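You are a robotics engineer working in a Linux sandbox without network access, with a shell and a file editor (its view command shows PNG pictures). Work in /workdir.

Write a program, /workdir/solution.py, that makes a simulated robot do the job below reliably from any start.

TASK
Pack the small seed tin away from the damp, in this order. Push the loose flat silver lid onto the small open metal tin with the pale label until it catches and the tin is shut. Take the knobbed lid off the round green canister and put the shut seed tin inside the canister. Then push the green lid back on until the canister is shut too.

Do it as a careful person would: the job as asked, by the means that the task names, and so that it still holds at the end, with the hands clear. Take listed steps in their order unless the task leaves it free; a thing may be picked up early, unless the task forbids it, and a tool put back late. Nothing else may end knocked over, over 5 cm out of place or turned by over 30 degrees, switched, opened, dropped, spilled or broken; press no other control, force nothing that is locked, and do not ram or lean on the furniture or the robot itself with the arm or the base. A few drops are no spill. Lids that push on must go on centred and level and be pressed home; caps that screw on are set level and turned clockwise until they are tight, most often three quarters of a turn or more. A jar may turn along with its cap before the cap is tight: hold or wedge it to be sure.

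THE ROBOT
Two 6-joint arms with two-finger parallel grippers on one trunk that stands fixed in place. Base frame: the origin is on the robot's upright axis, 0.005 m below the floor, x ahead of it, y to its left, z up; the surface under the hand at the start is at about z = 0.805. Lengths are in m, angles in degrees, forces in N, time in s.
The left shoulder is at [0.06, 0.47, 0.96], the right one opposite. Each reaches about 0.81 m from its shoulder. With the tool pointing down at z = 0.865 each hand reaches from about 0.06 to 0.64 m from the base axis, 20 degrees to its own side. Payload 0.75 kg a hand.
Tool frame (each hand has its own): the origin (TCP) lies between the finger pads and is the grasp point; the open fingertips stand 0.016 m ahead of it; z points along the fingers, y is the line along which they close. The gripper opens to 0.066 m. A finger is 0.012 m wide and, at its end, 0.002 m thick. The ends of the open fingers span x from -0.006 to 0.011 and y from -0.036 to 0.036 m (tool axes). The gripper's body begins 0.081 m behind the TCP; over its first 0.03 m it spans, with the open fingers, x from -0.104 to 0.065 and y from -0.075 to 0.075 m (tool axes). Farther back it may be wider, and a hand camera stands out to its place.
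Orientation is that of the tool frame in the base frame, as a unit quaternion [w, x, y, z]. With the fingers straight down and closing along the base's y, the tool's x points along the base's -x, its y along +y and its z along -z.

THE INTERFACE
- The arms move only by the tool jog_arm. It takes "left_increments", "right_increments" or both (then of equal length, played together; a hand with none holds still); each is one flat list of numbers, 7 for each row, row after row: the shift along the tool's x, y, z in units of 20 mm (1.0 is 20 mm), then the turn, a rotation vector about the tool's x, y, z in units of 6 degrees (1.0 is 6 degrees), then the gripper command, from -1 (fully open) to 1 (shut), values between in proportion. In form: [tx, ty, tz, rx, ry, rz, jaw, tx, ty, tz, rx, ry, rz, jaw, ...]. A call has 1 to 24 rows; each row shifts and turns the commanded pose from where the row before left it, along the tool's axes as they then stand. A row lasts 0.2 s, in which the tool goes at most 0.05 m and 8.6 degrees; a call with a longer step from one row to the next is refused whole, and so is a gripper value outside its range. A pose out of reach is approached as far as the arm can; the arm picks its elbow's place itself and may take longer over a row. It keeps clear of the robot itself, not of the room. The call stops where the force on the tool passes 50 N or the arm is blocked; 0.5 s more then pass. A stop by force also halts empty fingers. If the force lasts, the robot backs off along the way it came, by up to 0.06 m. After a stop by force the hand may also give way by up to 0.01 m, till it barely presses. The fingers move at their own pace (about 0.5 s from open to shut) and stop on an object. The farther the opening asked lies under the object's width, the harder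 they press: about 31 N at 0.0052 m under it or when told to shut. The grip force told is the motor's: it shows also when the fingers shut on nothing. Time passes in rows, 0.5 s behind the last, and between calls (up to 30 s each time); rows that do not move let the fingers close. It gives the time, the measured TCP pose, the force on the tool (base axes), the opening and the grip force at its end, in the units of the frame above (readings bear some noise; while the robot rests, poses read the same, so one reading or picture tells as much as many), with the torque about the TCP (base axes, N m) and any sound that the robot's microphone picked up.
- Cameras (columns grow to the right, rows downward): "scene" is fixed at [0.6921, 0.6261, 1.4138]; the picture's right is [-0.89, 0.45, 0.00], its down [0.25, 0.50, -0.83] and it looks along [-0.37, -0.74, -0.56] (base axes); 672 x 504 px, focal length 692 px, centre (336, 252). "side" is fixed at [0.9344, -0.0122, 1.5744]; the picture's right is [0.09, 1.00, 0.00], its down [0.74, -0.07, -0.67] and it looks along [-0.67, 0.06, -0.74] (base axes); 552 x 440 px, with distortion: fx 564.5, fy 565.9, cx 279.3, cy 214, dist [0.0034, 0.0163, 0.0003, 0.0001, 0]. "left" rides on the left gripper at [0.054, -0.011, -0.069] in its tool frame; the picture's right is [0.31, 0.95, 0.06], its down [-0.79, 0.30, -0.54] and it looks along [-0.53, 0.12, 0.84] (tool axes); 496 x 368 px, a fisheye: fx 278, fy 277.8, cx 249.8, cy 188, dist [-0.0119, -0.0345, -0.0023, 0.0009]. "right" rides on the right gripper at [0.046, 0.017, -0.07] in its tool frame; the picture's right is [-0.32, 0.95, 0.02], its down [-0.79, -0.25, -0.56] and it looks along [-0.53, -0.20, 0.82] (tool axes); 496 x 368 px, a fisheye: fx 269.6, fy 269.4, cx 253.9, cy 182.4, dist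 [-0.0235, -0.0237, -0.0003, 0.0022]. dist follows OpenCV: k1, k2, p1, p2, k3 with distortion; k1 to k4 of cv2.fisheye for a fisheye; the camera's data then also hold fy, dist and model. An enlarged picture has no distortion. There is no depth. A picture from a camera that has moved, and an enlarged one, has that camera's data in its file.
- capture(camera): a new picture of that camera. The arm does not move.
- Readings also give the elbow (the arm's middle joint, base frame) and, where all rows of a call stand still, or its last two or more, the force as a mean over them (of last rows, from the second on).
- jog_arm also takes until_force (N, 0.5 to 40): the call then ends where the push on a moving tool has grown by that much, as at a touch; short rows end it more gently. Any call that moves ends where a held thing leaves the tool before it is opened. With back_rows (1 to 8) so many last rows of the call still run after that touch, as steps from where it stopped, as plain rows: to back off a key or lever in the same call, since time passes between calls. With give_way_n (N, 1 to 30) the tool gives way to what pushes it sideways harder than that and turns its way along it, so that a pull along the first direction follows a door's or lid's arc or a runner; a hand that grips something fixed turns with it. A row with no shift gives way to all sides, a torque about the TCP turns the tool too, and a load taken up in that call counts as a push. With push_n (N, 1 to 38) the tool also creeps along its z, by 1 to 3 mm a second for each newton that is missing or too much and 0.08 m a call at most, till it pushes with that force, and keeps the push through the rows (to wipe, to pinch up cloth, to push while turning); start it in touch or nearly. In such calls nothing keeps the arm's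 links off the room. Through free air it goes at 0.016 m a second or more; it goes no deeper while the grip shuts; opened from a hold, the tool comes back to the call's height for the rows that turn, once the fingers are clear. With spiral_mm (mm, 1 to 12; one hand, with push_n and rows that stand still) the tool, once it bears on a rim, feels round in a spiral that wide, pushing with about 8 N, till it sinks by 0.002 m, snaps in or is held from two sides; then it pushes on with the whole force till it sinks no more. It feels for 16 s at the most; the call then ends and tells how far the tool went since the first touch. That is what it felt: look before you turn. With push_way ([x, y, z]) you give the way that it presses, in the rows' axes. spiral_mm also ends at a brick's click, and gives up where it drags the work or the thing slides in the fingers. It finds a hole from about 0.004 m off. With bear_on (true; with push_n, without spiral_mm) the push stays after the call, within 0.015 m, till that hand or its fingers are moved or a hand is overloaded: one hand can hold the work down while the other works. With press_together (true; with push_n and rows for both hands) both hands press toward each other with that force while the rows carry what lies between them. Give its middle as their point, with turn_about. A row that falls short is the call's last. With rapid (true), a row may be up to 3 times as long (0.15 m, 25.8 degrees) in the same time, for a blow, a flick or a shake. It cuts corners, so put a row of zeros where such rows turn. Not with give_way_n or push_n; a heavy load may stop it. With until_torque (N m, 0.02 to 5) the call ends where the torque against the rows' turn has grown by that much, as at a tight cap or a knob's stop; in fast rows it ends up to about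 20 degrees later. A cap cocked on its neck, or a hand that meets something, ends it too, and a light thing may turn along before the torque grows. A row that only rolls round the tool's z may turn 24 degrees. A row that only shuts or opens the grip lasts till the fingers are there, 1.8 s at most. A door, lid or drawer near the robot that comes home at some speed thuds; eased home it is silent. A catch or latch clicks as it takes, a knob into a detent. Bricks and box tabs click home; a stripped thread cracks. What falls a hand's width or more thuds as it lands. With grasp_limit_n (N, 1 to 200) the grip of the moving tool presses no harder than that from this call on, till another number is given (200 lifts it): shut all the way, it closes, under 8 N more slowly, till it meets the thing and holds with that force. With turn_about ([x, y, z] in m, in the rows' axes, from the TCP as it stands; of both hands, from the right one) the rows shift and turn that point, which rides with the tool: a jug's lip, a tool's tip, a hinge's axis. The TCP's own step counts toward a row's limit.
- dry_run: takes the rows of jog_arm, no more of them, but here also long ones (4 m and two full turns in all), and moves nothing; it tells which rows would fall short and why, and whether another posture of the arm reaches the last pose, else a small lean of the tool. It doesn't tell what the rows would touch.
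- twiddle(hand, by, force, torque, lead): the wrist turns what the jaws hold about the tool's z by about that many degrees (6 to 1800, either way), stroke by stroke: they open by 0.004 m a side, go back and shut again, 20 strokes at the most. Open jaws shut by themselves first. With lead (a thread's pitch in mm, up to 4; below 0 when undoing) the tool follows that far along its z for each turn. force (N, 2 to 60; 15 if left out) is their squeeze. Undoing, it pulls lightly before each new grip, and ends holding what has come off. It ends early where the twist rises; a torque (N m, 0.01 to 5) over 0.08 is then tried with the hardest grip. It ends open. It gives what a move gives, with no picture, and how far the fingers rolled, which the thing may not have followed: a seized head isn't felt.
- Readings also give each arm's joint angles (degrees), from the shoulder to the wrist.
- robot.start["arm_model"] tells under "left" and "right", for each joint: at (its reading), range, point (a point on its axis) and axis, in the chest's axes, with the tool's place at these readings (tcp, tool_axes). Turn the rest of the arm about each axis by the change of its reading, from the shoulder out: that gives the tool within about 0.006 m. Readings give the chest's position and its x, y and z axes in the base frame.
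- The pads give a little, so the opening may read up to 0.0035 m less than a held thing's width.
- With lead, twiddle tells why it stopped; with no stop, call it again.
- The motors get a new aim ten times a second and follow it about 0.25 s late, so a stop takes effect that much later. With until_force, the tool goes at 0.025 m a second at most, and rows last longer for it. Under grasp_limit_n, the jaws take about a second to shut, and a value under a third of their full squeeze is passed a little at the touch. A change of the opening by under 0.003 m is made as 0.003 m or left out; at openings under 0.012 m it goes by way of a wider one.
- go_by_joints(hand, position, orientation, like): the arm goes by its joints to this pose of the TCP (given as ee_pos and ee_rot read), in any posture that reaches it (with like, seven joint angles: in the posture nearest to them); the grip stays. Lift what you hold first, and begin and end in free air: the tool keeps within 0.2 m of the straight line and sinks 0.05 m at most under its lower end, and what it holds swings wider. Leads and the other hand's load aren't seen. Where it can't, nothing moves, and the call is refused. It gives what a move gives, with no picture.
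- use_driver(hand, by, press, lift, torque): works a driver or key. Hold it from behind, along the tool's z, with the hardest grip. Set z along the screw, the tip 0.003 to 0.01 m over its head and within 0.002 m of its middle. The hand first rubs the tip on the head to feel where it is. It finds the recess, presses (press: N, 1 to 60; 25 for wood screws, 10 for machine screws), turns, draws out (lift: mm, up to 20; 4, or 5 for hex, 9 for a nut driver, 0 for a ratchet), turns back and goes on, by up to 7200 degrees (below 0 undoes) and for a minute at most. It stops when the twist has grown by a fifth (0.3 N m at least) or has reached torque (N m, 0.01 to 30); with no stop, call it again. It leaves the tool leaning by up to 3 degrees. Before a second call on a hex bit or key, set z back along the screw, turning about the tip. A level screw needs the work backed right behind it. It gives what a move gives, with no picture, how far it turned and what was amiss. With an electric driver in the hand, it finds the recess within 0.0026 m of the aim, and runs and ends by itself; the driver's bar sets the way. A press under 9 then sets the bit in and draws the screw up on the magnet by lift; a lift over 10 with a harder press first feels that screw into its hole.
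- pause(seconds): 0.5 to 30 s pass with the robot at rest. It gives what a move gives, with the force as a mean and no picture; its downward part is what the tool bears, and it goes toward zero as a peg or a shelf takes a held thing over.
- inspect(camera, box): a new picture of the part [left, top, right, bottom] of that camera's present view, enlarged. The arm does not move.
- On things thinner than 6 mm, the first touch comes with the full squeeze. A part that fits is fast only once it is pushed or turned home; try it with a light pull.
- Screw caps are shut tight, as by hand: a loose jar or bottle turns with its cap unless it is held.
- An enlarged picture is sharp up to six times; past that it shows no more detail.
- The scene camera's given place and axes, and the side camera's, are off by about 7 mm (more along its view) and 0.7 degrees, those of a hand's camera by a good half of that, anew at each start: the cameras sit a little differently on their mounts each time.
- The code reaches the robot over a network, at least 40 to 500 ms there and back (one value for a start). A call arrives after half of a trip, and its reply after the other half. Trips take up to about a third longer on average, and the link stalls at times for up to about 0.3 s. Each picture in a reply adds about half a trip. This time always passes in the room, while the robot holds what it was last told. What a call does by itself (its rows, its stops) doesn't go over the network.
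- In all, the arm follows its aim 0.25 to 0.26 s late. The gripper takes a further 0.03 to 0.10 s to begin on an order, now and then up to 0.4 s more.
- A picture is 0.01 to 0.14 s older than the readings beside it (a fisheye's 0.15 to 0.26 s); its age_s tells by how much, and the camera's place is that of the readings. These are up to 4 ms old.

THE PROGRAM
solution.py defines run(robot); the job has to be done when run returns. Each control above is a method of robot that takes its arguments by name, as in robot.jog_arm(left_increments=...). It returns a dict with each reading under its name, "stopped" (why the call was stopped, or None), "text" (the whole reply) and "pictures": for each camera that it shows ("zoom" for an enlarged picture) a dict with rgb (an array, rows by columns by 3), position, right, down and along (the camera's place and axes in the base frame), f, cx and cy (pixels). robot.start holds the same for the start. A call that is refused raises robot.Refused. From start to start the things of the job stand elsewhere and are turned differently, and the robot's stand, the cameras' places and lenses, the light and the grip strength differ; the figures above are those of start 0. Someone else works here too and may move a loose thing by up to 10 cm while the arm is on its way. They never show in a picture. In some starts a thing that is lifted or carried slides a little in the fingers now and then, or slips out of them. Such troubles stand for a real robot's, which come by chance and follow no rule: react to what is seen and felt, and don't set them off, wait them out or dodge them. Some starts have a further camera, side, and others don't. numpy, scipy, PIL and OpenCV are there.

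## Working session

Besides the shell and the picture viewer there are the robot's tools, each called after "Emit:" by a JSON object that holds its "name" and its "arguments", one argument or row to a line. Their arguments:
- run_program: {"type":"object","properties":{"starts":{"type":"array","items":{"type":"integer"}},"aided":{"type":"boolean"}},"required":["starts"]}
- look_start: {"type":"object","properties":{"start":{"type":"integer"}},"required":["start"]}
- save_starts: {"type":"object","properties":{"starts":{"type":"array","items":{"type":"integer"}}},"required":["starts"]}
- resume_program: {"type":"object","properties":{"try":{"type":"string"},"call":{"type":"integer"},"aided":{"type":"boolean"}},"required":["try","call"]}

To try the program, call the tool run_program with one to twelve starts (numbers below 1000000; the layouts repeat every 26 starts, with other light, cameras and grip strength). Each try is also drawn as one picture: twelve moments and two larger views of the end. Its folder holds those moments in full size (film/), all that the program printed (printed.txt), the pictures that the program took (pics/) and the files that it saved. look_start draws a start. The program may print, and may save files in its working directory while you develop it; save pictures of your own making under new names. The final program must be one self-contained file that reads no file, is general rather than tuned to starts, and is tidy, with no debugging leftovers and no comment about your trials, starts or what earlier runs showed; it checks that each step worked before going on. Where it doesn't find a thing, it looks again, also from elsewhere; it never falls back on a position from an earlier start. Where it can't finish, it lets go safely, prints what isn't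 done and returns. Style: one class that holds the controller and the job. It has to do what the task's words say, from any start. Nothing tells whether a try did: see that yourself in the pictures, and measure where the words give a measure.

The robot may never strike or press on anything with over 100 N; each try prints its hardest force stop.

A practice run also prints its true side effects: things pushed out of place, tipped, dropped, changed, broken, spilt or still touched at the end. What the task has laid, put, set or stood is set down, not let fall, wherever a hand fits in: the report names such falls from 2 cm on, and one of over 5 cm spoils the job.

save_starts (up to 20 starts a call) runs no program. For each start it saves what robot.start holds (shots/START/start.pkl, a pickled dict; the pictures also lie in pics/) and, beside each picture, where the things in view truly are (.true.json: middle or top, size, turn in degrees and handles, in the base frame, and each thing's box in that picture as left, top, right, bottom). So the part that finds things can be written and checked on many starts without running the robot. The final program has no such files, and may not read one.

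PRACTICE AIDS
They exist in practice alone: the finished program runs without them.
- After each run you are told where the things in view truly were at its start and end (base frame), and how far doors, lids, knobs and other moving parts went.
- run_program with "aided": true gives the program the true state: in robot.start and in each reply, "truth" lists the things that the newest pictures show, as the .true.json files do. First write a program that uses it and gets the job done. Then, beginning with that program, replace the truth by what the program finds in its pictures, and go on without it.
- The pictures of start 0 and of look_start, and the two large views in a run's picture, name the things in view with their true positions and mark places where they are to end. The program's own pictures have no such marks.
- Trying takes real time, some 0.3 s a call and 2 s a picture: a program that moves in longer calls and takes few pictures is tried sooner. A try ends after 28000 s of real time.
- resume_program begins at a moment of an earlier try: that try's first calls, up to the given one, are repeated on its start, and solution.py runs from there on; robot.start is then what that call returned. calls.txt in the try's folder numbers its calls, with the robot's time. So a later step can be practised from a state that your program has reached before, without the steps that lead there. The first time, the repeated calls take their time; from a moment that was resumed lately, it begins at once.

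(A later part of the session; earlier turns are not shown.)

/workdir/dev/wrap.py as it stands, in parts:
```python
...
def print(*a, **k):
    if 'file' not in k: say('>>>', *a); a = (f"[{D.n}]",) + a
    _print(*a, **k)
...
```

```bash
cd /workdir && sed -n 700,960p dev/main.py
```

```text
        return thing.place

    def sight_load(self, arm):
        """Measures how the held thing now sits in the fingers."""
        load, shape, (position, axes) = arm.load, arm.load.thing.shape, self.pose(arm)
        view, position, axes = self.look_closely(arm, shape, position + axes @ load.place, 0.012)
        middle, options = position + axes @ (load.place + shape.grip * load.up), []
        for tilt in (0, -0.12, 0.12):
            up = axes @ turn([0, tilt, 0]) @ load.up
            options.append((*search(view, shape, middle - shape.grip * up, up, [0.009] * 3), up))
        place, match, up = max(options, key=lambda option: option[1])
        place, up, support = fit(view, shape, place, up)
        if match < 0.15 or support < 0.35:
            raise RuntimeError(f"the {load.thing.name} does not show in the fingers as it was taken")
        load.place, load.up = (place - position) @ axes, up @ axes

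    def peek(self, arm, base, place):
        """Where the open base stands near this place, by the part of it that shows beside the held lid, or None."""
        view, position, axes = self.look_closely(arm, base.open_shape, place, 0.02)
        hide_thing(view, base.lid.shape, position + axes @ arm.load.place, axes @ arm.load.up)
        place, match = search(view, base.open_shape, place, UP, [0.018, 0.018, 0], least_share=0.25)
        return place if match > 0.22 else None

    def locate(self, arm, thing):
        """Brings the empty hand high over a thing that is known roughly, and sights it."""
        for other in self.arms:
            if other is not arm:
                self.park(other)
        position = thing.place + CLEAR_HEIGHT * UP
        axes, = self.choose_axes(arm, [(position, 0)], self.things)
        self.travel(arm, position - 0.02 * outward(axes), axes)
        if arm.camera.match < 0.85:
            self.look_round(arm)
        self.sight(arm, thing, spread=0.045)

    # ------------------------------------------------------------ handling

    def load_pose(self, load, place, axes, tilt=0.0):
        """The tool's pose, near these axes, that has the load's foot at the place, level or dipping toward the arm."""
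        axes = turn(-tilt * axes[:, 1]) @ turn_between(axes @ load.up, UP) @ axes
        return place - axes @ load.place, axes

    def grasp(self, arm, thing, axes):
        shape = thing.shape
        load = Record(thing=thing, place=PAD - shape.grip * axes[2], up=axes[2])
        hover = (shape.height - shape.grip + 0.024) * UP
        self.travel(arm, *self.load_pose(load, thing.place + hover, axes))
        self.sight(arm, thing)
        self.glide(arm, self.load_pose(load, thing.place + hover - 0.008 * UP, axes), step=0.004)
        if self.lower(arm, *self.load_pose(load, thing.place, axes)) > 0.004:
            raise RuntimeError(f"the fingers did not get down round the {thing.name}")
        self.set_fingers(arm, 0.0)
        if not self.holds(arm, shape):
            raise RuntimeError(f"the fingers did not shut on the {thing.name}")
        arm.load = load

    def carry(self, arm, place, axes, tilt=0.0):
        """Takes the load's foot to a place, no higher than the things on the way demand."""
        load, (here, here_axes) = arm.load, self.pose(arm)
        position, axes = self.load_pose(load, place, axes, tilt)
        way = np.linspace(here + here_axes @ load.place, place, 30)
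        tops = [other.place[2] + other.shape.height + 0.02 for other in self.others(load.thing)
                if apart(way, other.place).min() < other.shape.radius + 0.08]
        self.travel(arm, position, axes, max(tops, default=0) + position[2] - place[2])

    def set_down(self, arm, spot, axes):
        thing = arm.load.thing
        self.carry(arm, spot + 0.018 * UP, axes)
        self.sight_load(arm)
        if self.lower(arm, *self.load_pose(arm.load, spot, axes), beyond=0.014) < -0.012:
            self.bare &= apart(BENCH, spot) > 0.06
            raise RuntimeError(f"nothing bore the {thing.name} where it was to stand")
        self.set_fingers(arm, FULL_OPENING)
        thing.place = spot
        self.rise(arm, 0.035)

    def bring_within_range(self, thing, arms):
        """Moves the thing to a handier spot if one of these arms would have to lean far for it."""
        spot = self.free_spot(thing, arms)
        before, after = (max(apart(arm.shoulder, place) for arm in arms) for place in (thing.place, spot))
        if before < max(EASY_RANGE, after + 0.03):
            return
        arm = self.nearer_arm(thing)
        self.locate(arm, thing)
        spot = self.free_spot(thing, arms)
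        stations = [(place + thing.shape.grip * UP, 0.04) for place in (thing.place, spot)]
        at_thing, at_spot = self.choose_axes(arm, stations, [thing])
        self.grasp(arm, thing, at_thing)
        self.rise(arm, 0.02)
        self.set_down(arm, spot, at_spot)

    def hook_on(self, arm, base, axes, tilted_rim, level_rim):
        """Takes the held lid down HOOK_PATH and tells whether it went over the rim."""
        shape, poses = base.lid.shape, []
        for (start, _), (end, count) in zip(HOOK_PATH, HOOK_PATH[1:]):
            for out, above, dip in 0.001 * np.linspace(start, end, count + 1)[bool(poses):]:
                rim = level_rim + (tilted_rim - level_rim) * dip / 0.009
                poses.append(self.load_pose(arm.load, rim + out * outward(axes) + above * UP, axes, dip / shape.radius))
        self.glide(arm, poses[0], step=0.008)
        self.follow(arm, poses[1:7])
        self.follow(arm, poses[7:])
        base.place = level_rim - base.shape.height * UP + 0.009 * outward(axes)
        seat = base.place + (base.shape.height - shape.depth) * UP
        self.lower(arm, *self.load_pose(arm.load, seat, axes), beyond=0.009)
        self.sight_load(arm)
        position, axes = self.pose(arm)
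        return -0.007 < (position + axes @ arm.load.place - seat)[2] < 0.5 * shape.depth

    # ------------------------------------------------------------ steps

    def put_lid_on(self, base):
        lid = base.lid
        arm = self.nearer_arm(lid if base is self.tin else base)
        self.nearer_arm(lid), self.nearer_arm(base)
        if base is self.tin:
            self.bring_within_range(base, [arm, self.nearer_arm(self.can)])
        self.locate(arm, lid)
        self.locate(arm, base)
        rim, grip = base.shape.height * UP, lid.shape.grip * UP
        at_lid, at_base = self.choose_axes(arm, [(lid.place + grip, 0.04), (base.place + rim + grip, 0.05)], [lid])

        # The lid will hide the base, so the empty hand measures it from the poses that it will have.
        held = Record(place=PAD - lid.shape.grip * at_lid[2], up=at_lid[2])
        aside = lid.shape.radius * (0.3 * outward(at_base) - arm.side * at_base[:, 1]) + 0.03 * UP
        marks = []
        for offset, tilt in ((aside, 0), (0.024 * UP, 0.009 / lid.shape.radius), (0.012 * UP, 0)):
            self.travel(arm, *self.load_pose(held, base.place + rim + offset, at_base, tilt))
            marks.append(self.sight(arm, base))
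        marks, skew = np.array(marks), arm.skew

        self.rise(arm, max(base.place[2] + CLEAR_HEIGHT - self.pose(arm)[0][2], 0))
        self.grasp(arm, lid, at_lid)
        self.rise(arm, 0.02)
        arm.skew, self.listening_to = skew, base
        for _ in range(3):
            self.carry(arm, base.place + rim + aside, at_base)
            self.sight_load(arm)
            seen = self.peek(arm, base, marks[0] + base.place - marks[2])
            if seen is None:
                raise RuntimeError(f"the {base.name} does not show under its lid")
            marks += seen - marks[0]
            if self.hook_on(arm, base, at_base, marks[1] + rim, marks[2] + rim):
                self.set_fingers(arm, FULL_OPENING)
                base.shape, lid.loose = base.shut_shape, False
                self.rise(arm, 0.028)
                return
            self.rise(arm, 0.03)
        raise RuntimeError(f"the {lid.name} did not go over the rim")

    def press_home(self, base):
        """Presses the middle of the lid with the shut fingertips, harder and harder, until it snaps."""
        arm = min(self.arms, key=lambda arm: apart(self.pose(arm)[0], base.place))
        if apart(self.pose(arm)[0], base.place) > 0.03:
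            arm = self.nearer_arm(base)
            self.locate(arm, base)
        top = base.shape.height * UP
        axes, = self.choose_axes(arm, [(base.place + top + 0.016 * UP, 0.04)], [base])
        tip = axes @ (TIP - [TIP_HALF_WIDTH * np.clip(8 * axes[2, 0], -1, 1), 0, 0])
        self.travel(arm, base.place + top - tip + 0.016 * UP, axes)
        position = self.sight(arm, base) + top - tip
        self.set_fingers(arm, 0.0)
        self.listening_to = base
        if abs(self.lower(arm, position, axes, beyond=0.008)) > 0.006:
            raise RuntimeError(f"the {base.lid.name} was not felt where it shows")
        angles = self.angles(arm)
        give = forward(arm, angles)[2].T @ np.r_[-UP, np.cross(tip, -UP)] / STIFFNESS
        lead = np.where(PITCH_JOINTS & (give > 0), arm.rising_lead, (arm.rising_lead + arm.falling_lead) / 2)
        for force in PRESS_FORCES:
            if not base.caught:
                self.drive(arm, [angles + lead + force * give], rests=2)
        self.drive(arm, [angles + lead])
        self.rise(arm, 0.025)
        self.set_fingers(arm, FULL_OPENING)
        if not base.caught:
            raise RuntimeError(f"the {base.lid.name} did not snap")

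    def open_canister(self):
        can, lid = self.can, self.can_lid
        arm = self.nearer_arm(can)
        self.locate(arm, can)
        lid.place = can.place
        spot = self.free_spot(lid, [arm])
        stations = [(can.place + SHUT_CAN.grip * UP, 0.05), (spot + CAN_LID.grip * UP, 0.04)]
        at_can, at_spot = self.choose_axes(arm, stations, [can])
        self.listening_to = can
        self.grasp(arm, can, at_can)
        arm.load.thing, arm.load.place = lid, PAD - CAN_LID.grip * at_can[2]
        can.shape, lid.loose = OPEN_CAN, True
        self.rise(arm, 0.035)
        can.caught = False
        self.set_down(arm, spot, at_spot)

    def stow_tin(self):
        can, tin = self.can, self.tin
        arm = self.nearer_arm(can)
        self.nearer_arm(tin)
        self.listening_to = tin
        self.bring_within_range(tin, [arm])
        self.locate(arm, can)
        over = (OPEN_CAN.height + 0.02) * UP
        stations = [(tin.place + SHUT_TIN.grip * UP, 0.08), (can.place + over + SHUT_TIN.grip * UP, 0)]
        at_tin, at_can = self.choose_axes(arm, stations, [tin])
        self.travel(arm, can.place + 0.13 * UP, at_can)
        self.sight(arm, can)
        skew = arm.skew
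        self.locate(arm, tin)
        self.grasp(arm, tin, at_tin)
        self.rise(arm, 0.02)
        arm.skew = skew
        # Leaning fingers get deepest with the tin a little beyond the middle.
        floor = can.place + OPEN_CAN.floor * UP + min(-0.025 * at_can[2, 0], 0.01) * outward(at_can)
        self.carry(arm, floor + over, at_can)
        self.sight_load(arm)
        self.glide(arm, self.load_pose(arm.load, floor + over - 0.008 * UP, at_can),
                   self.load_pose(arm.load, floor + 0.03 * UP, at_can), step=0.01)
        gap = self.lower(arm, *self.load_pose(arm.load, floor, at_can), beyond=0.003)
        if gap > 0.035:
            raise RuntimeError("the seed tin did not go down into the canister")
        self.set_fingers(arm, 0.0625)
        tin.loose = False
        self.rise(arm, 0.06)
        self.set_fingers(arm, FULL_OPENING)

    def steps_left(self):
        can, tin = self.can, self.tin
        steps = [(tin.shape is OPEN_TIN, "put the silver lid on the seed tin", lambda: self.put_lid_on(tin)),
                 (tin.loose and not tin.caught, "press the silver lid home", lambda: self.press_home(tin)),
                 (tin.loose and can.shape is SHUT_CAN, "open the canister", self.open_canister),
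                 (tin.loose, "put the seed tin in the canister", self.stow_tin),
                 (tin.loose or can.shape is OPEN_CAN, "put the green lid back on", lambda: self.put_lid_on(can)),
                 (tin.loose or not can.caught, "press the green lid home", lambda: self.press_home(can))]
        return [Record(words=words, do=do) for wanted, words, do in steps if wanted]

    def free_hands(self):
        """Sets down whatever is held, and takes both hands, open, out of the way."""
        for arm in self.arms:
            if arm.load:
                self.rise(arm, 0.02)
                self.set_down(arm, self.free_spot(arm.load.thing, [arm]), self.pose(arm)[1])
            if arm.opening < FULL_OPENING:
                self.set_fingers(arm, FULL_OPENING)
            self.park(arm)

    def run(self):
        for setbacks in range(MOST_SETBACKS):
            try:
                self.free_hands()
                self.survey(setbacks // 2 % len(LOOKOUTS))
                while self.steps_left():
                    self.steps_left()[0].do()
                break
            except RuntimeError as setback:
                print(f"Setback: {setback}.")
        self.free_hands()
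        undone = [step.words for step in self.steps_left()]
        print("Not done: " + "; ".join(undone) + "." if undone else "The shut seed tin is in the shut canister.")


def run(robot):
    SeedTinPacker(robot).run()
```

```bash
cd /workdir && cut -c1-230 runs/017_start1/trace.txt
```

```text
[0 0s] FREE_HANDS
[1 3s]    follow l 12 [-0.9,2.7,3.5]
[2 8s]    follow r 19 [-0.9,-4.1,6.1]
[6 8s] survey canister [508.0,280.0,800.0] err [2.0,11.0,-8.0] seed tin [492.0,36.0,800.0] err [-3.0,4.0,-8.0] silver lid [448.0,-140.0,800.0] err [1.0,5.0,-8.0] cams [(1.0, '[-0.3,-1.7,-2.6]'), (1.0, '[-3.0,-1.4,3.0]')]
[6 8s] PUT_LID_ON seed tin
[6 8s]  spot seed tin [428.0,0.0,800.0]
[8 28s]    follow l 30 [1.2,-0.5,-12.4]
[9 28s]  sight l seed tin [492.8,35.6,810.0] m0.53 s0.67 up [-1.   1.5] skew [-0.3  1.8  0.1] err [-2.2,3.6,2.0]
[9 28s]  spot seed tin [428.0,0.0,810.0]
[9 28s]  axes l lean 12 swing [0, 0]
[9 28s] GRASP left seed tin
[10 32s]    follow l 9 [0.5,1.2,-10.7]
[11 32s]  sight l seed tin FAIL m0.12 s0.12 up [-1.1 -2.4] skew [-0.3  1.8  0.1] err [10.8,72.6,2.0]
[11 32s] >>> Setback: the seed tin does not show where it was.
[11 32s] FREE_HANDS
[17 41s] survey canister [508.0,280.0,800.0] err [2.0,11.0,-8.0] seed tin [480.0,-32.0,800.0] err [-2.0,5.0,-8.0] silver lid [448.0,-140.0,800.0] err [1.0,5.0,-8.0] cams [(1.0, '[-0.3,-1.7,-2.6]'), (1.0, '[-3.0,-1.4,3.0]')]
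[17 41s] PUT_LID_ON seed tin
[17 41s]  spot seed tin [428.0,-4.0,800.0]
[19 59s]    follow r 25 [-0.9,1.5,-8.5]
[20 59s]  sight r silver lid [451.9,-139.9,808.0] m0.50 s0.85 up [-1.6 -0.6] skew [-0.6  1.6 -0. ] err [4.9,5.1,0.0]
[21 63s]    follow r 12 [-1.9,1.1,-10.7]
[22 63s]  sight r seed tin [480.2,-31.2,811.3] m0.55 s0.73 up [-1.6 -1. ] skew [-1.   3.4  0.1] err [-1.8,5.8,3.3]
[22 63s]  axes r lean 12 swing [0, 0]
[23 67s]    follow r 9 [-1.1,1.1,-13.3]
[24 67s]  sight r seed tin [478.4,-29.6,812.7] m0.58 s0.73 up [-0.3  0.4] skew [-1.4  3.3  0.2] err [-3.6,7.4,4.7]
[25 70s]    follow r 11 [-3.2,0.6,-12.9]
[26 70s]  sight r seed tin [477.7,-29.8,814.3] m0.62 s0.65 up [ 0.4 -1.4] skew [-0.4  4.1 -0.4] err [-4.3,7.2,6.3]
[27 74s]    follow r 10 [-2.0,0.3,-10.6]
[28 74s]  sight r seed tin [479.6,-30.2,812.4] m0.65 s0.76 up [-0.2  0.6] skew [-1.   3.8 -0.3] err [-2.4,6.8,4.4]
[29 78s]    follow r 16 [0.5,0.3,-8.3]
[29 78s] GRASP right silver lid
[30 83s]    follow r 18 [-2.2,-0.8,-5.5]
[31 83s]  sight r silver lid [446.7,-136.1,810.5] m0.44 s0.80 up [1.7 1.1] skew [-0.7  1.8 -0.4] err [-0.3,8.9,2.5]
[32 85s]    follow r 4 [-3.0,0.2,-5.0]
[39 93s]  lower -3.0,0.2,14.0|0 -1.7,1.2,12.2|3 0.2,2.6,9.8|4 -0.2,1.2,7.7|4 -0.3,-0.5,4.2|3 0.7,0.3,2.8|5 1.0,0.5,0.9|5 0.4,-0.0,-1.0|4 8
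[42 97s]    follow r 5 [-2.0,-1.8,-7.4]
[43 102s]    follow r 18 [-1.0,1.1,-4.0]
[44 102s]  load silver lid  grip at [3.1,-0.0,8.2] up [-11.3   0.2] s0.89 w0.0576 rel [-17.0,26.0,85.0] tilts 2 0
[45 102s]  peek 0.66 [0.0,0.0,0.0] 
[46 106s]    follow r 9 [-1.9,1.5,-6.2]
[47 108s]    follow r 6 [-0.7,1.2,-2.0]
[48 113s]    follow r 23 [-0.2,1.2,-2.2]
[53 119s]  lower 0.5,1.9,-0.7|0 0.8,1.9,-1.4|5 0.7,1.6,-1.5|5 0.6,1.2,-1.6|12 0.5,1.1,-1.6|14 0.7,1.1,-1.6|11 6
[54 119s]  load silver lid  grip at [3.0,-0.0,8.2] up [-13.   0.] s0.90 w0.0576 rel [0.0,0.0,49.0] tilts 0 0
[54 119s]  HOOK True
[57 125s]    follow r 7 [0.1,-0.5,-6.7]
[57 125s] PRESS_HOME seed tin
[57 125s]  axes r lean 12 swing [0]
[59 127s]  sight r seed tin [486.4,-23.7,812.1] m0.55 s0.87 up [1.1 1.1] skew [-0.9  2.3 -0.3] err [-0.6,7.3,4.1]
[69 139s]  lower -0.6,1.7,16.7|0 -2.3,1.8,14.9|-5 -0.8,0.2,2.7|-2 -0.2,-0.4,-0.3|7 0.8,0.8,-0.8|10 1.1,1.1,-0.7|9 1.3,1.3,-0.8|8 1.0,0.9,-0.9|9 9
[74 146s]   !! snap None
[78 152s] OPEN_CANISTER
[82 168s]    follow l 26 [1.0,1.1,-7.1]
[83 168s]  sight l canister [508.4,268.6,806.3] m0.47 s0.87 up [ 1.7 -0.8] skew [-0.3 -0.   0.1] err [2.4,-0.4,-1.7]
[83 168s]  spot green lid [456.0,116.0,806.0]
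[83 168s]  axes l lean 0 swing [0, 0]
[83 168s] GRASP left canister
[84 172s]    follow l 7 [-0.2,0.4,-5.8]
[85 172s]  sight l canister [507.0,269.3,806.8] m0.68 s0.93 up [-0.2  0.6] skew [-0.7  0.4  0.1] err [1.0,0.3,-1.2]
[86 174s]    follow l 2 [-0.5,0.5,-9.6]
[93 182s]  lower -0.5,0.5,14.4|0 -0.0,0.1,13.7|1 -0.2,0.0,10.8|2 0.6,0.1,7.3|1 -0.1,0.2,4.5|2 0.5,-0.1,3.7|1 0.2,0.1,2.3|1 -0.1,0.2,-1.8|0 8
[95 184s]   !! pop None
[96 187s]    follow l 8 [0.0,0.3,-7.9]
[96 187s] SET_DOWN left
[97 192s]    follow l 20 [-2.0,-0.2,-6.1]
[98 192s]  load green lid  grip at [2.0,0.3,7.5] up [0.4 0.2] s0.83 w0.0189 rel [-52.0,-154.0,12.0] tilts 0 0
[105 200s]  lower -1.1,-0.6,13.4|0 -1.2,-0.8,10.2|3 -0.4,-1.1,7.9|6 0.0,-1.0,6.0|5 0.0,0.3,2.8|5 0.4,0.6,0.5|12 0.5,0.6,0.5|10 0.5,0.6,0.5|10 8
[108 206s]    follow l 8 [0.0,0.2,-7.6]
[108 206s] STOW_TIN
[108 206s]  spot seed tin [428.0,-24.0,812.0]
[110 211s]  sight l canister [503.9,270.0,809.3] m0.55 s0.87 up [-1.3 -0.4] skew [0.1 1.4 0.1] err [-2.1,1.0,1.3]
[110 211s]  axes l lean 27 swing [0, 0]
[112 216s]  sight l canister [505.7,268.7,807.7] m0.56 s0.66 up [ 0.5 -0. ] skew [-0.   0.9  0.2] err [-0.3,-0.3,-0.3]
[115 223s]  sight l seed tin [489.7,-31.5,804.8] m0.47 s0.75 up [0.7 0. ] skew [-0.5  0.5  0.5] err [1.7,-0.5,-3.2]
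[115 223s] GRASP left seed tin
[116 227s]    follow l 11 [-0.8,-0.4,-4.3]
[117 227s]  sight l seed tin [487.9,-29.9,807.8] m0.59 s0.65 up [-0.1  0.6] skew [-0.8  1.   0.6] err [-0.1,1.1,-0.2]
[118 229s]    follow l 2 [-0.6,1.3,-9.5]
[124 236s]  lower -0.6,1.3,10.0|0 -0.1,-0.3,8.6|-1 -0.3,-0.0,7.7|-3 2.0,-0.4,7.4|-1 0.8,0.8,2.4|-3 0.2,-0.0,1.1|5 0.5,0.1,-0.0|5 7
[127 240s]    follow l 5 [0.0,0.3,-7.7]
[130 248s]  load seed tin  grip at [1.0,-0.1,7.9] up [-26.4   0.1] s0.78 w0.0579 rel [8.0,-5.0,115.0] tilts 1 0
[138 260s]  lower -2.4,-0.9,28.2|0 -2.0,-1.3,24.6|5 -0.8,-1.5,22.5|5 -0.8,0.3,18.5|3 1.6,0.2,17.7|5 1.4,0.7,16.4|6 1.3,0.7,16.4|8 1.8,0.2,16.3|16 8
[143 274s] PUT_LID_ON canister
[145 278s]  sight l green lid [453.9,113.9,805.7] m0.54 s0.86 up [-0.2 -0.7] skew [0.6 0.6 0.2] err [-1.1,-1.1,-2.3]
[147 284s]  sight l canister [503.7,269.0,809.2] m0.52 s0.81 up [-0.6  0.8] skew [0.1 1.5 0.2] err [-2.3,1.0,1.2]
[147 284s]  axes l lean 0 swing [0, 0]
[149 288s]  sight l canister [503.1,268.0,809.6] m0.52 s0.72 up [ 0.7 -0.3] skew [0.1 0.8 0.2] err [-2.9,0.0,1.6]
[151 291s]  sight l canister [505.3,268.1,808.7] m0.60 s0.79 up [0.3 0.2] skew [-0.2  0.6  0.3] err [-0.7,0.1,0.7]
[153 294s]  sight l canister [505.0,264.8,809.4] m0.59 s0.54 up [-0.6 -2.6] skew [2.4 0.1 0.3] err [-1.0,-3.2,1.4]
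[154 296s] GRASP left green lid
[156 301s]  sight l green lid [454.6,114.9,806.2] m0.51 s0.77 up [1.3 2. ] skew [0.  0.5 0.3] err [-0.4,-0.1,-1.8]
[166 314s]  lower -1.1,-0.6,21.5|0 -0.9,0.9,18.3|3 0.7,-0.7,15.0|4 0.0,-0.1,12.2|3 0.0,0.2,7.6|5 0.4,-0.1,7.1|5 0.8,-0.5,5.4|6 -0.7,0.9,0.2|5 10
[171 323s]  load green lid  grip at [2.3,0.2,7.5] up [-0.3  0.3] s0.92 w0.0192 rel [-7.0,-55.0,118.0] tilts 3 0
[172 323s]  peek 0.64 [-1.0,-7.0,0.0] 
[173 327s]    follow l 12 [-0.7,0.1,0.4]
[174 330s]    follow l 6 [0.1,0.5,0.3]
[175 335s]    follow l 23 [-0.7,0.5,3.7]
[177 337s]  lower 0.2,0.1,9.7|0 0.3,0.0,9.4|5 0.4,-0.1,9.3|16 3
[178 337s]  load green lid  grip at [2.3,0.2,7.5] up [-0.7  0.4] s0.94 w0.0192 rel [-3.0,-7.0,85.0] tilts 3 0
[178 337s]  HOOK False
[181 343s]  load green lid  grip at [2.3,0.2,7.5] up [-0.7  0.4] s0.91 w0.0192 rel [-9.0,-60.0,117.0] tilts 3 0
[182 343s]  peek 0.55 [0.0,-2.0,0.0] 
[183 347s]    follow l 13 [-0.9,-1.5,-1.0]
[184 350s]    follow l 6 [-0.3,0.8,-2.2]
[185 355s]    follow l 23 [-0.0,0.5,2.4]
[187 357s]  lower 0.9,0.1,8.4|0 0.8,0.1,8.3|4 0.7,0.1,8.2|14 3
[188 357s]  load green lid  grip at [2.3,0.2,7.5] up [-0.3  0.3] s0.96 w0.0192 rel [-2.0,-3.0,84.0] tilts 3 0
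[188 357s]  HOOK False
[191 363s]  load green lid  grip at [2.3,0.2,7.5] up [-0.3  0.3] s0.92 w0.0192 rel [-9.0,-55.0,117.0] tilts 3 0
[192 363s]  peek 0.64 [0.0,-6.0,0.0] 
[193 367s]    follow l 12 [0.5,0.7,0.0]
[194 369s]    follow l 6 [-1.8,-0.6,-2.6]
[195 375s]    follow l 23 [-0.3,-0.8,-2.7]
[201 382s]  lower 0.6,-1.2,3.3|0 0.3,-1.5,1.1|4 -0.2,-0.9,-1.9|10 0.1,-1.4,-2.1|13 0.3,-1.4,-2.1|13 0.2,-1.1,-2.4|7 0.1,-0.8,-2.5|17 7
[202 382s]  load green lid  grip at [2.4,0.4,7.5] up [-0.3  0.7] s0.94 w0.0186 rel [0.0,-1.0,74.0] tilts 2 0
[202 382s]  HOOK True
[205 388s]   !! snap None
[205 388s] FREE_HANDS
[207 395s]    follow l 29 [0.2,2.8,6.2]
[207 395s] >>> The shut seed tin is in the shut canister.
[207 395s] cpu 34 leads [-0.16 -2.84  0.34 -0.6  -0.65  0.06] [ 0.28 -0.52  0.77 -0.26 -0.52  0.3 ] [-0.31 -2.24  0.2  -0.44 -0.52 -0.06] [ 0.03 -0.73  0.51 -0.29 -0.01  0.28]
```

```bash
cd /workdir && python3 - <<'E'
import pickle,numpy as np
L=pickle.load(open('runs/017_start1/log.pkl','rb'))
from collections import Counter
print(Counter(k for k,_ in L))
for k,r in L:
    if k=='jog_arm':
        print({a:(b if a not in('pictures','truth','args') else '..') for a,b in r.items()}); print(list(r['pictures'])); break
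print(L[0][1]['arm_model'])
E
```

```text
Counter({'jog_arm': 164, 'drive': 156, 'view': 55, 'inspect': 35, 'capture': 8, 'start': 1})
{'stopped': None, 'text': "time_s: 3.2\nleft_ee_pos: [0.2591, 0.2527, 1.0835]\nleft_ee_rot: [0.008, 0.174, 0.985, -0.002]\nleft_contact_force: [10.1, -10.3, 7.0]\nleft_ft_torque: [0.36, 0.15, 0.05]\nleft_grip_width: 0.066\nleft_finger_force: 0.2\nleft_joint angles: [47.7, -12.7, 0.0, 99.3, -0.3, 92.5, 27.7]\nleft_elbow: [0.055, 0.476, 1.2661]\nright_ee_pos: [0.2886, -0.0322, 1.0822]\nright_ee_rot: [-0.004, -0.001, 1.0, -0.007]\nright_contact_force: [-2.2, -5.3, -3.4]\nright_ft_torque: [0.08, -0.05, -0.04]\nright_grip_width: 0.066\nright_finger_force: 0.1\nright_joint angles: [62.4, 33.7, 0.0, 35.8, 0.1, 111.4, 62.3]\nright_elbow: [0.1599, -0.279, 1.1768]\nleft joints allow a turn about the tool's z of: [200.0, -140.0]\nchest position: [0.0001, -0.0001, 0.96]\nchest axes: [[1.0, 0.0, 0.0], [0.0, 1.0, 0.0], [0.0, 0.0, 1.0]]", 'time_s': 3.2, 'left_ee_pos': [0.2591, 0.2527, 1.0835], 'left_ee_rot': [0.008, 0.174, 0.985, -0.002], 'left_contact_force': [10.1, -10.3, 7.0], 'left_ft_torque': [0.36, 0.15, 0.05], 'left_grip_width': 0.066, 'left_finger_force': 0.2, 'left_joint angles': [47.7, -12.7, 0.0, 99.3, -0.3, 92.5, 27.7], 'left_elbow': [0.055, 0.476, 1.2661], 'right_ee_pos': [0.2886, -0.0322, 1.0822], 'right_ee_rot': [-0.004, -0.001, 1.0, -0.007], 'right_contact_force': [-2.2, -5.3, -3.4], 'right_ft_torque': [0.08, -0.05, -0.04], 'right_grip_width': 0.066, 'right_finger_force': 0.1, 'right_joint angles': [62.4, 33.7, 0.0, 35.8, 0.1, 111.4, 62.3], 'right_elbow': [0.1599, -0.279, 1.1768], "left joints allow a turn about the tool's z of": [200.0, -140.0], 'chest position': [0.0001, -0.0001, 0.96], 'chest axes': [[1.0, 0.0, 0.0], [0.0, 1.0, 0.0],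 [0.0, 0.0, 1.0]], 'truth': '..', 'pictures': '..', 'n': 1, 'args': '..'}
[]
{'left': {'at': [49.57, 3.27, 0.0, 81.3, -0.01, 96.04, 49.49], 'range': [[-175.0, 175.0], [-104.0, 70.0], [0.0, 0.0], [2.0, 178.0], [-175.0, 175.0], [-105.0, 126.0], [-175.0, 175.0]], 'point': [[0.06, 0.47, -0.0481], [0.06, 0.47, 0.0], [0.06, 0.47, 0.0], [0.1096, 0.4117, 0.2961], [0.2388, 0.2602, 0.3151], [0.3033, 0.1844, 0.3245], [0.3026, 0.1853, 0.2198]], 'axis': [[0.0, 0.0, -1.0], [0.7612, 0.6486, 0.0], [0.0, 0.0, 0.0], [0.7612, 0.6486, 0.0], [-0.6456, 0.7577, -0.0947], [0.7611, 0.6486, 0.0003], [0.0066, -0.0082, 0.9999]], 'slides': [False, False, False, False, False, False, False], 'tcp': [0.3021, 0.186, 0.1248], 'tool_axes': [[-1.0, 0.0004, 0.0058], [0.0005, 1.0, 0.0082], [-0.0058, 0.0082, -1.0]]}, 'right': {'at': [62.41, 33.68, 0.0, 35.8, 0.1, 111.45, 62.32], 'range': [[-175.0, 175.0], [-104.0, 70.0], [0.0, 0.0], [2.0, 178.0], [-175.0, 175.0], [-105.0, 126.0], [-175.0, 175.0]], 'point': [[0.06, -0.47, -0.048], [0.06, -0.47, 0.0], [0.06, -0.47, 0.0], [0.16, -0.2787, 0.2166], [0.2468, -0.1127, 0.2867], [0.2902, -0.0297, 0.3218], [0.2892, -0.0311, 0.2171]], 'axis': [[0.0, 0.0, 1.0], [-0.8862, 0.4632, 0.0], [0.0, 0.0, 0.0], [-0.8862, 0.4632, 0.0], [0.4338, 0.83, 0.3506], [-0.8865, 0.4627, 0.0016], [-0.0089, -0.0136, -0.9999]], 'slides': [False, False, False, False, False, False, False], 'tcp': [0.2885, -0.0324, 0.1221], 'tool_axes': [[-1.0, -0.0013, 0.0081], [-0.0014, 0.9999, -0.0136], [-0.0081, -0.0136, -0.9999]]}}
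```

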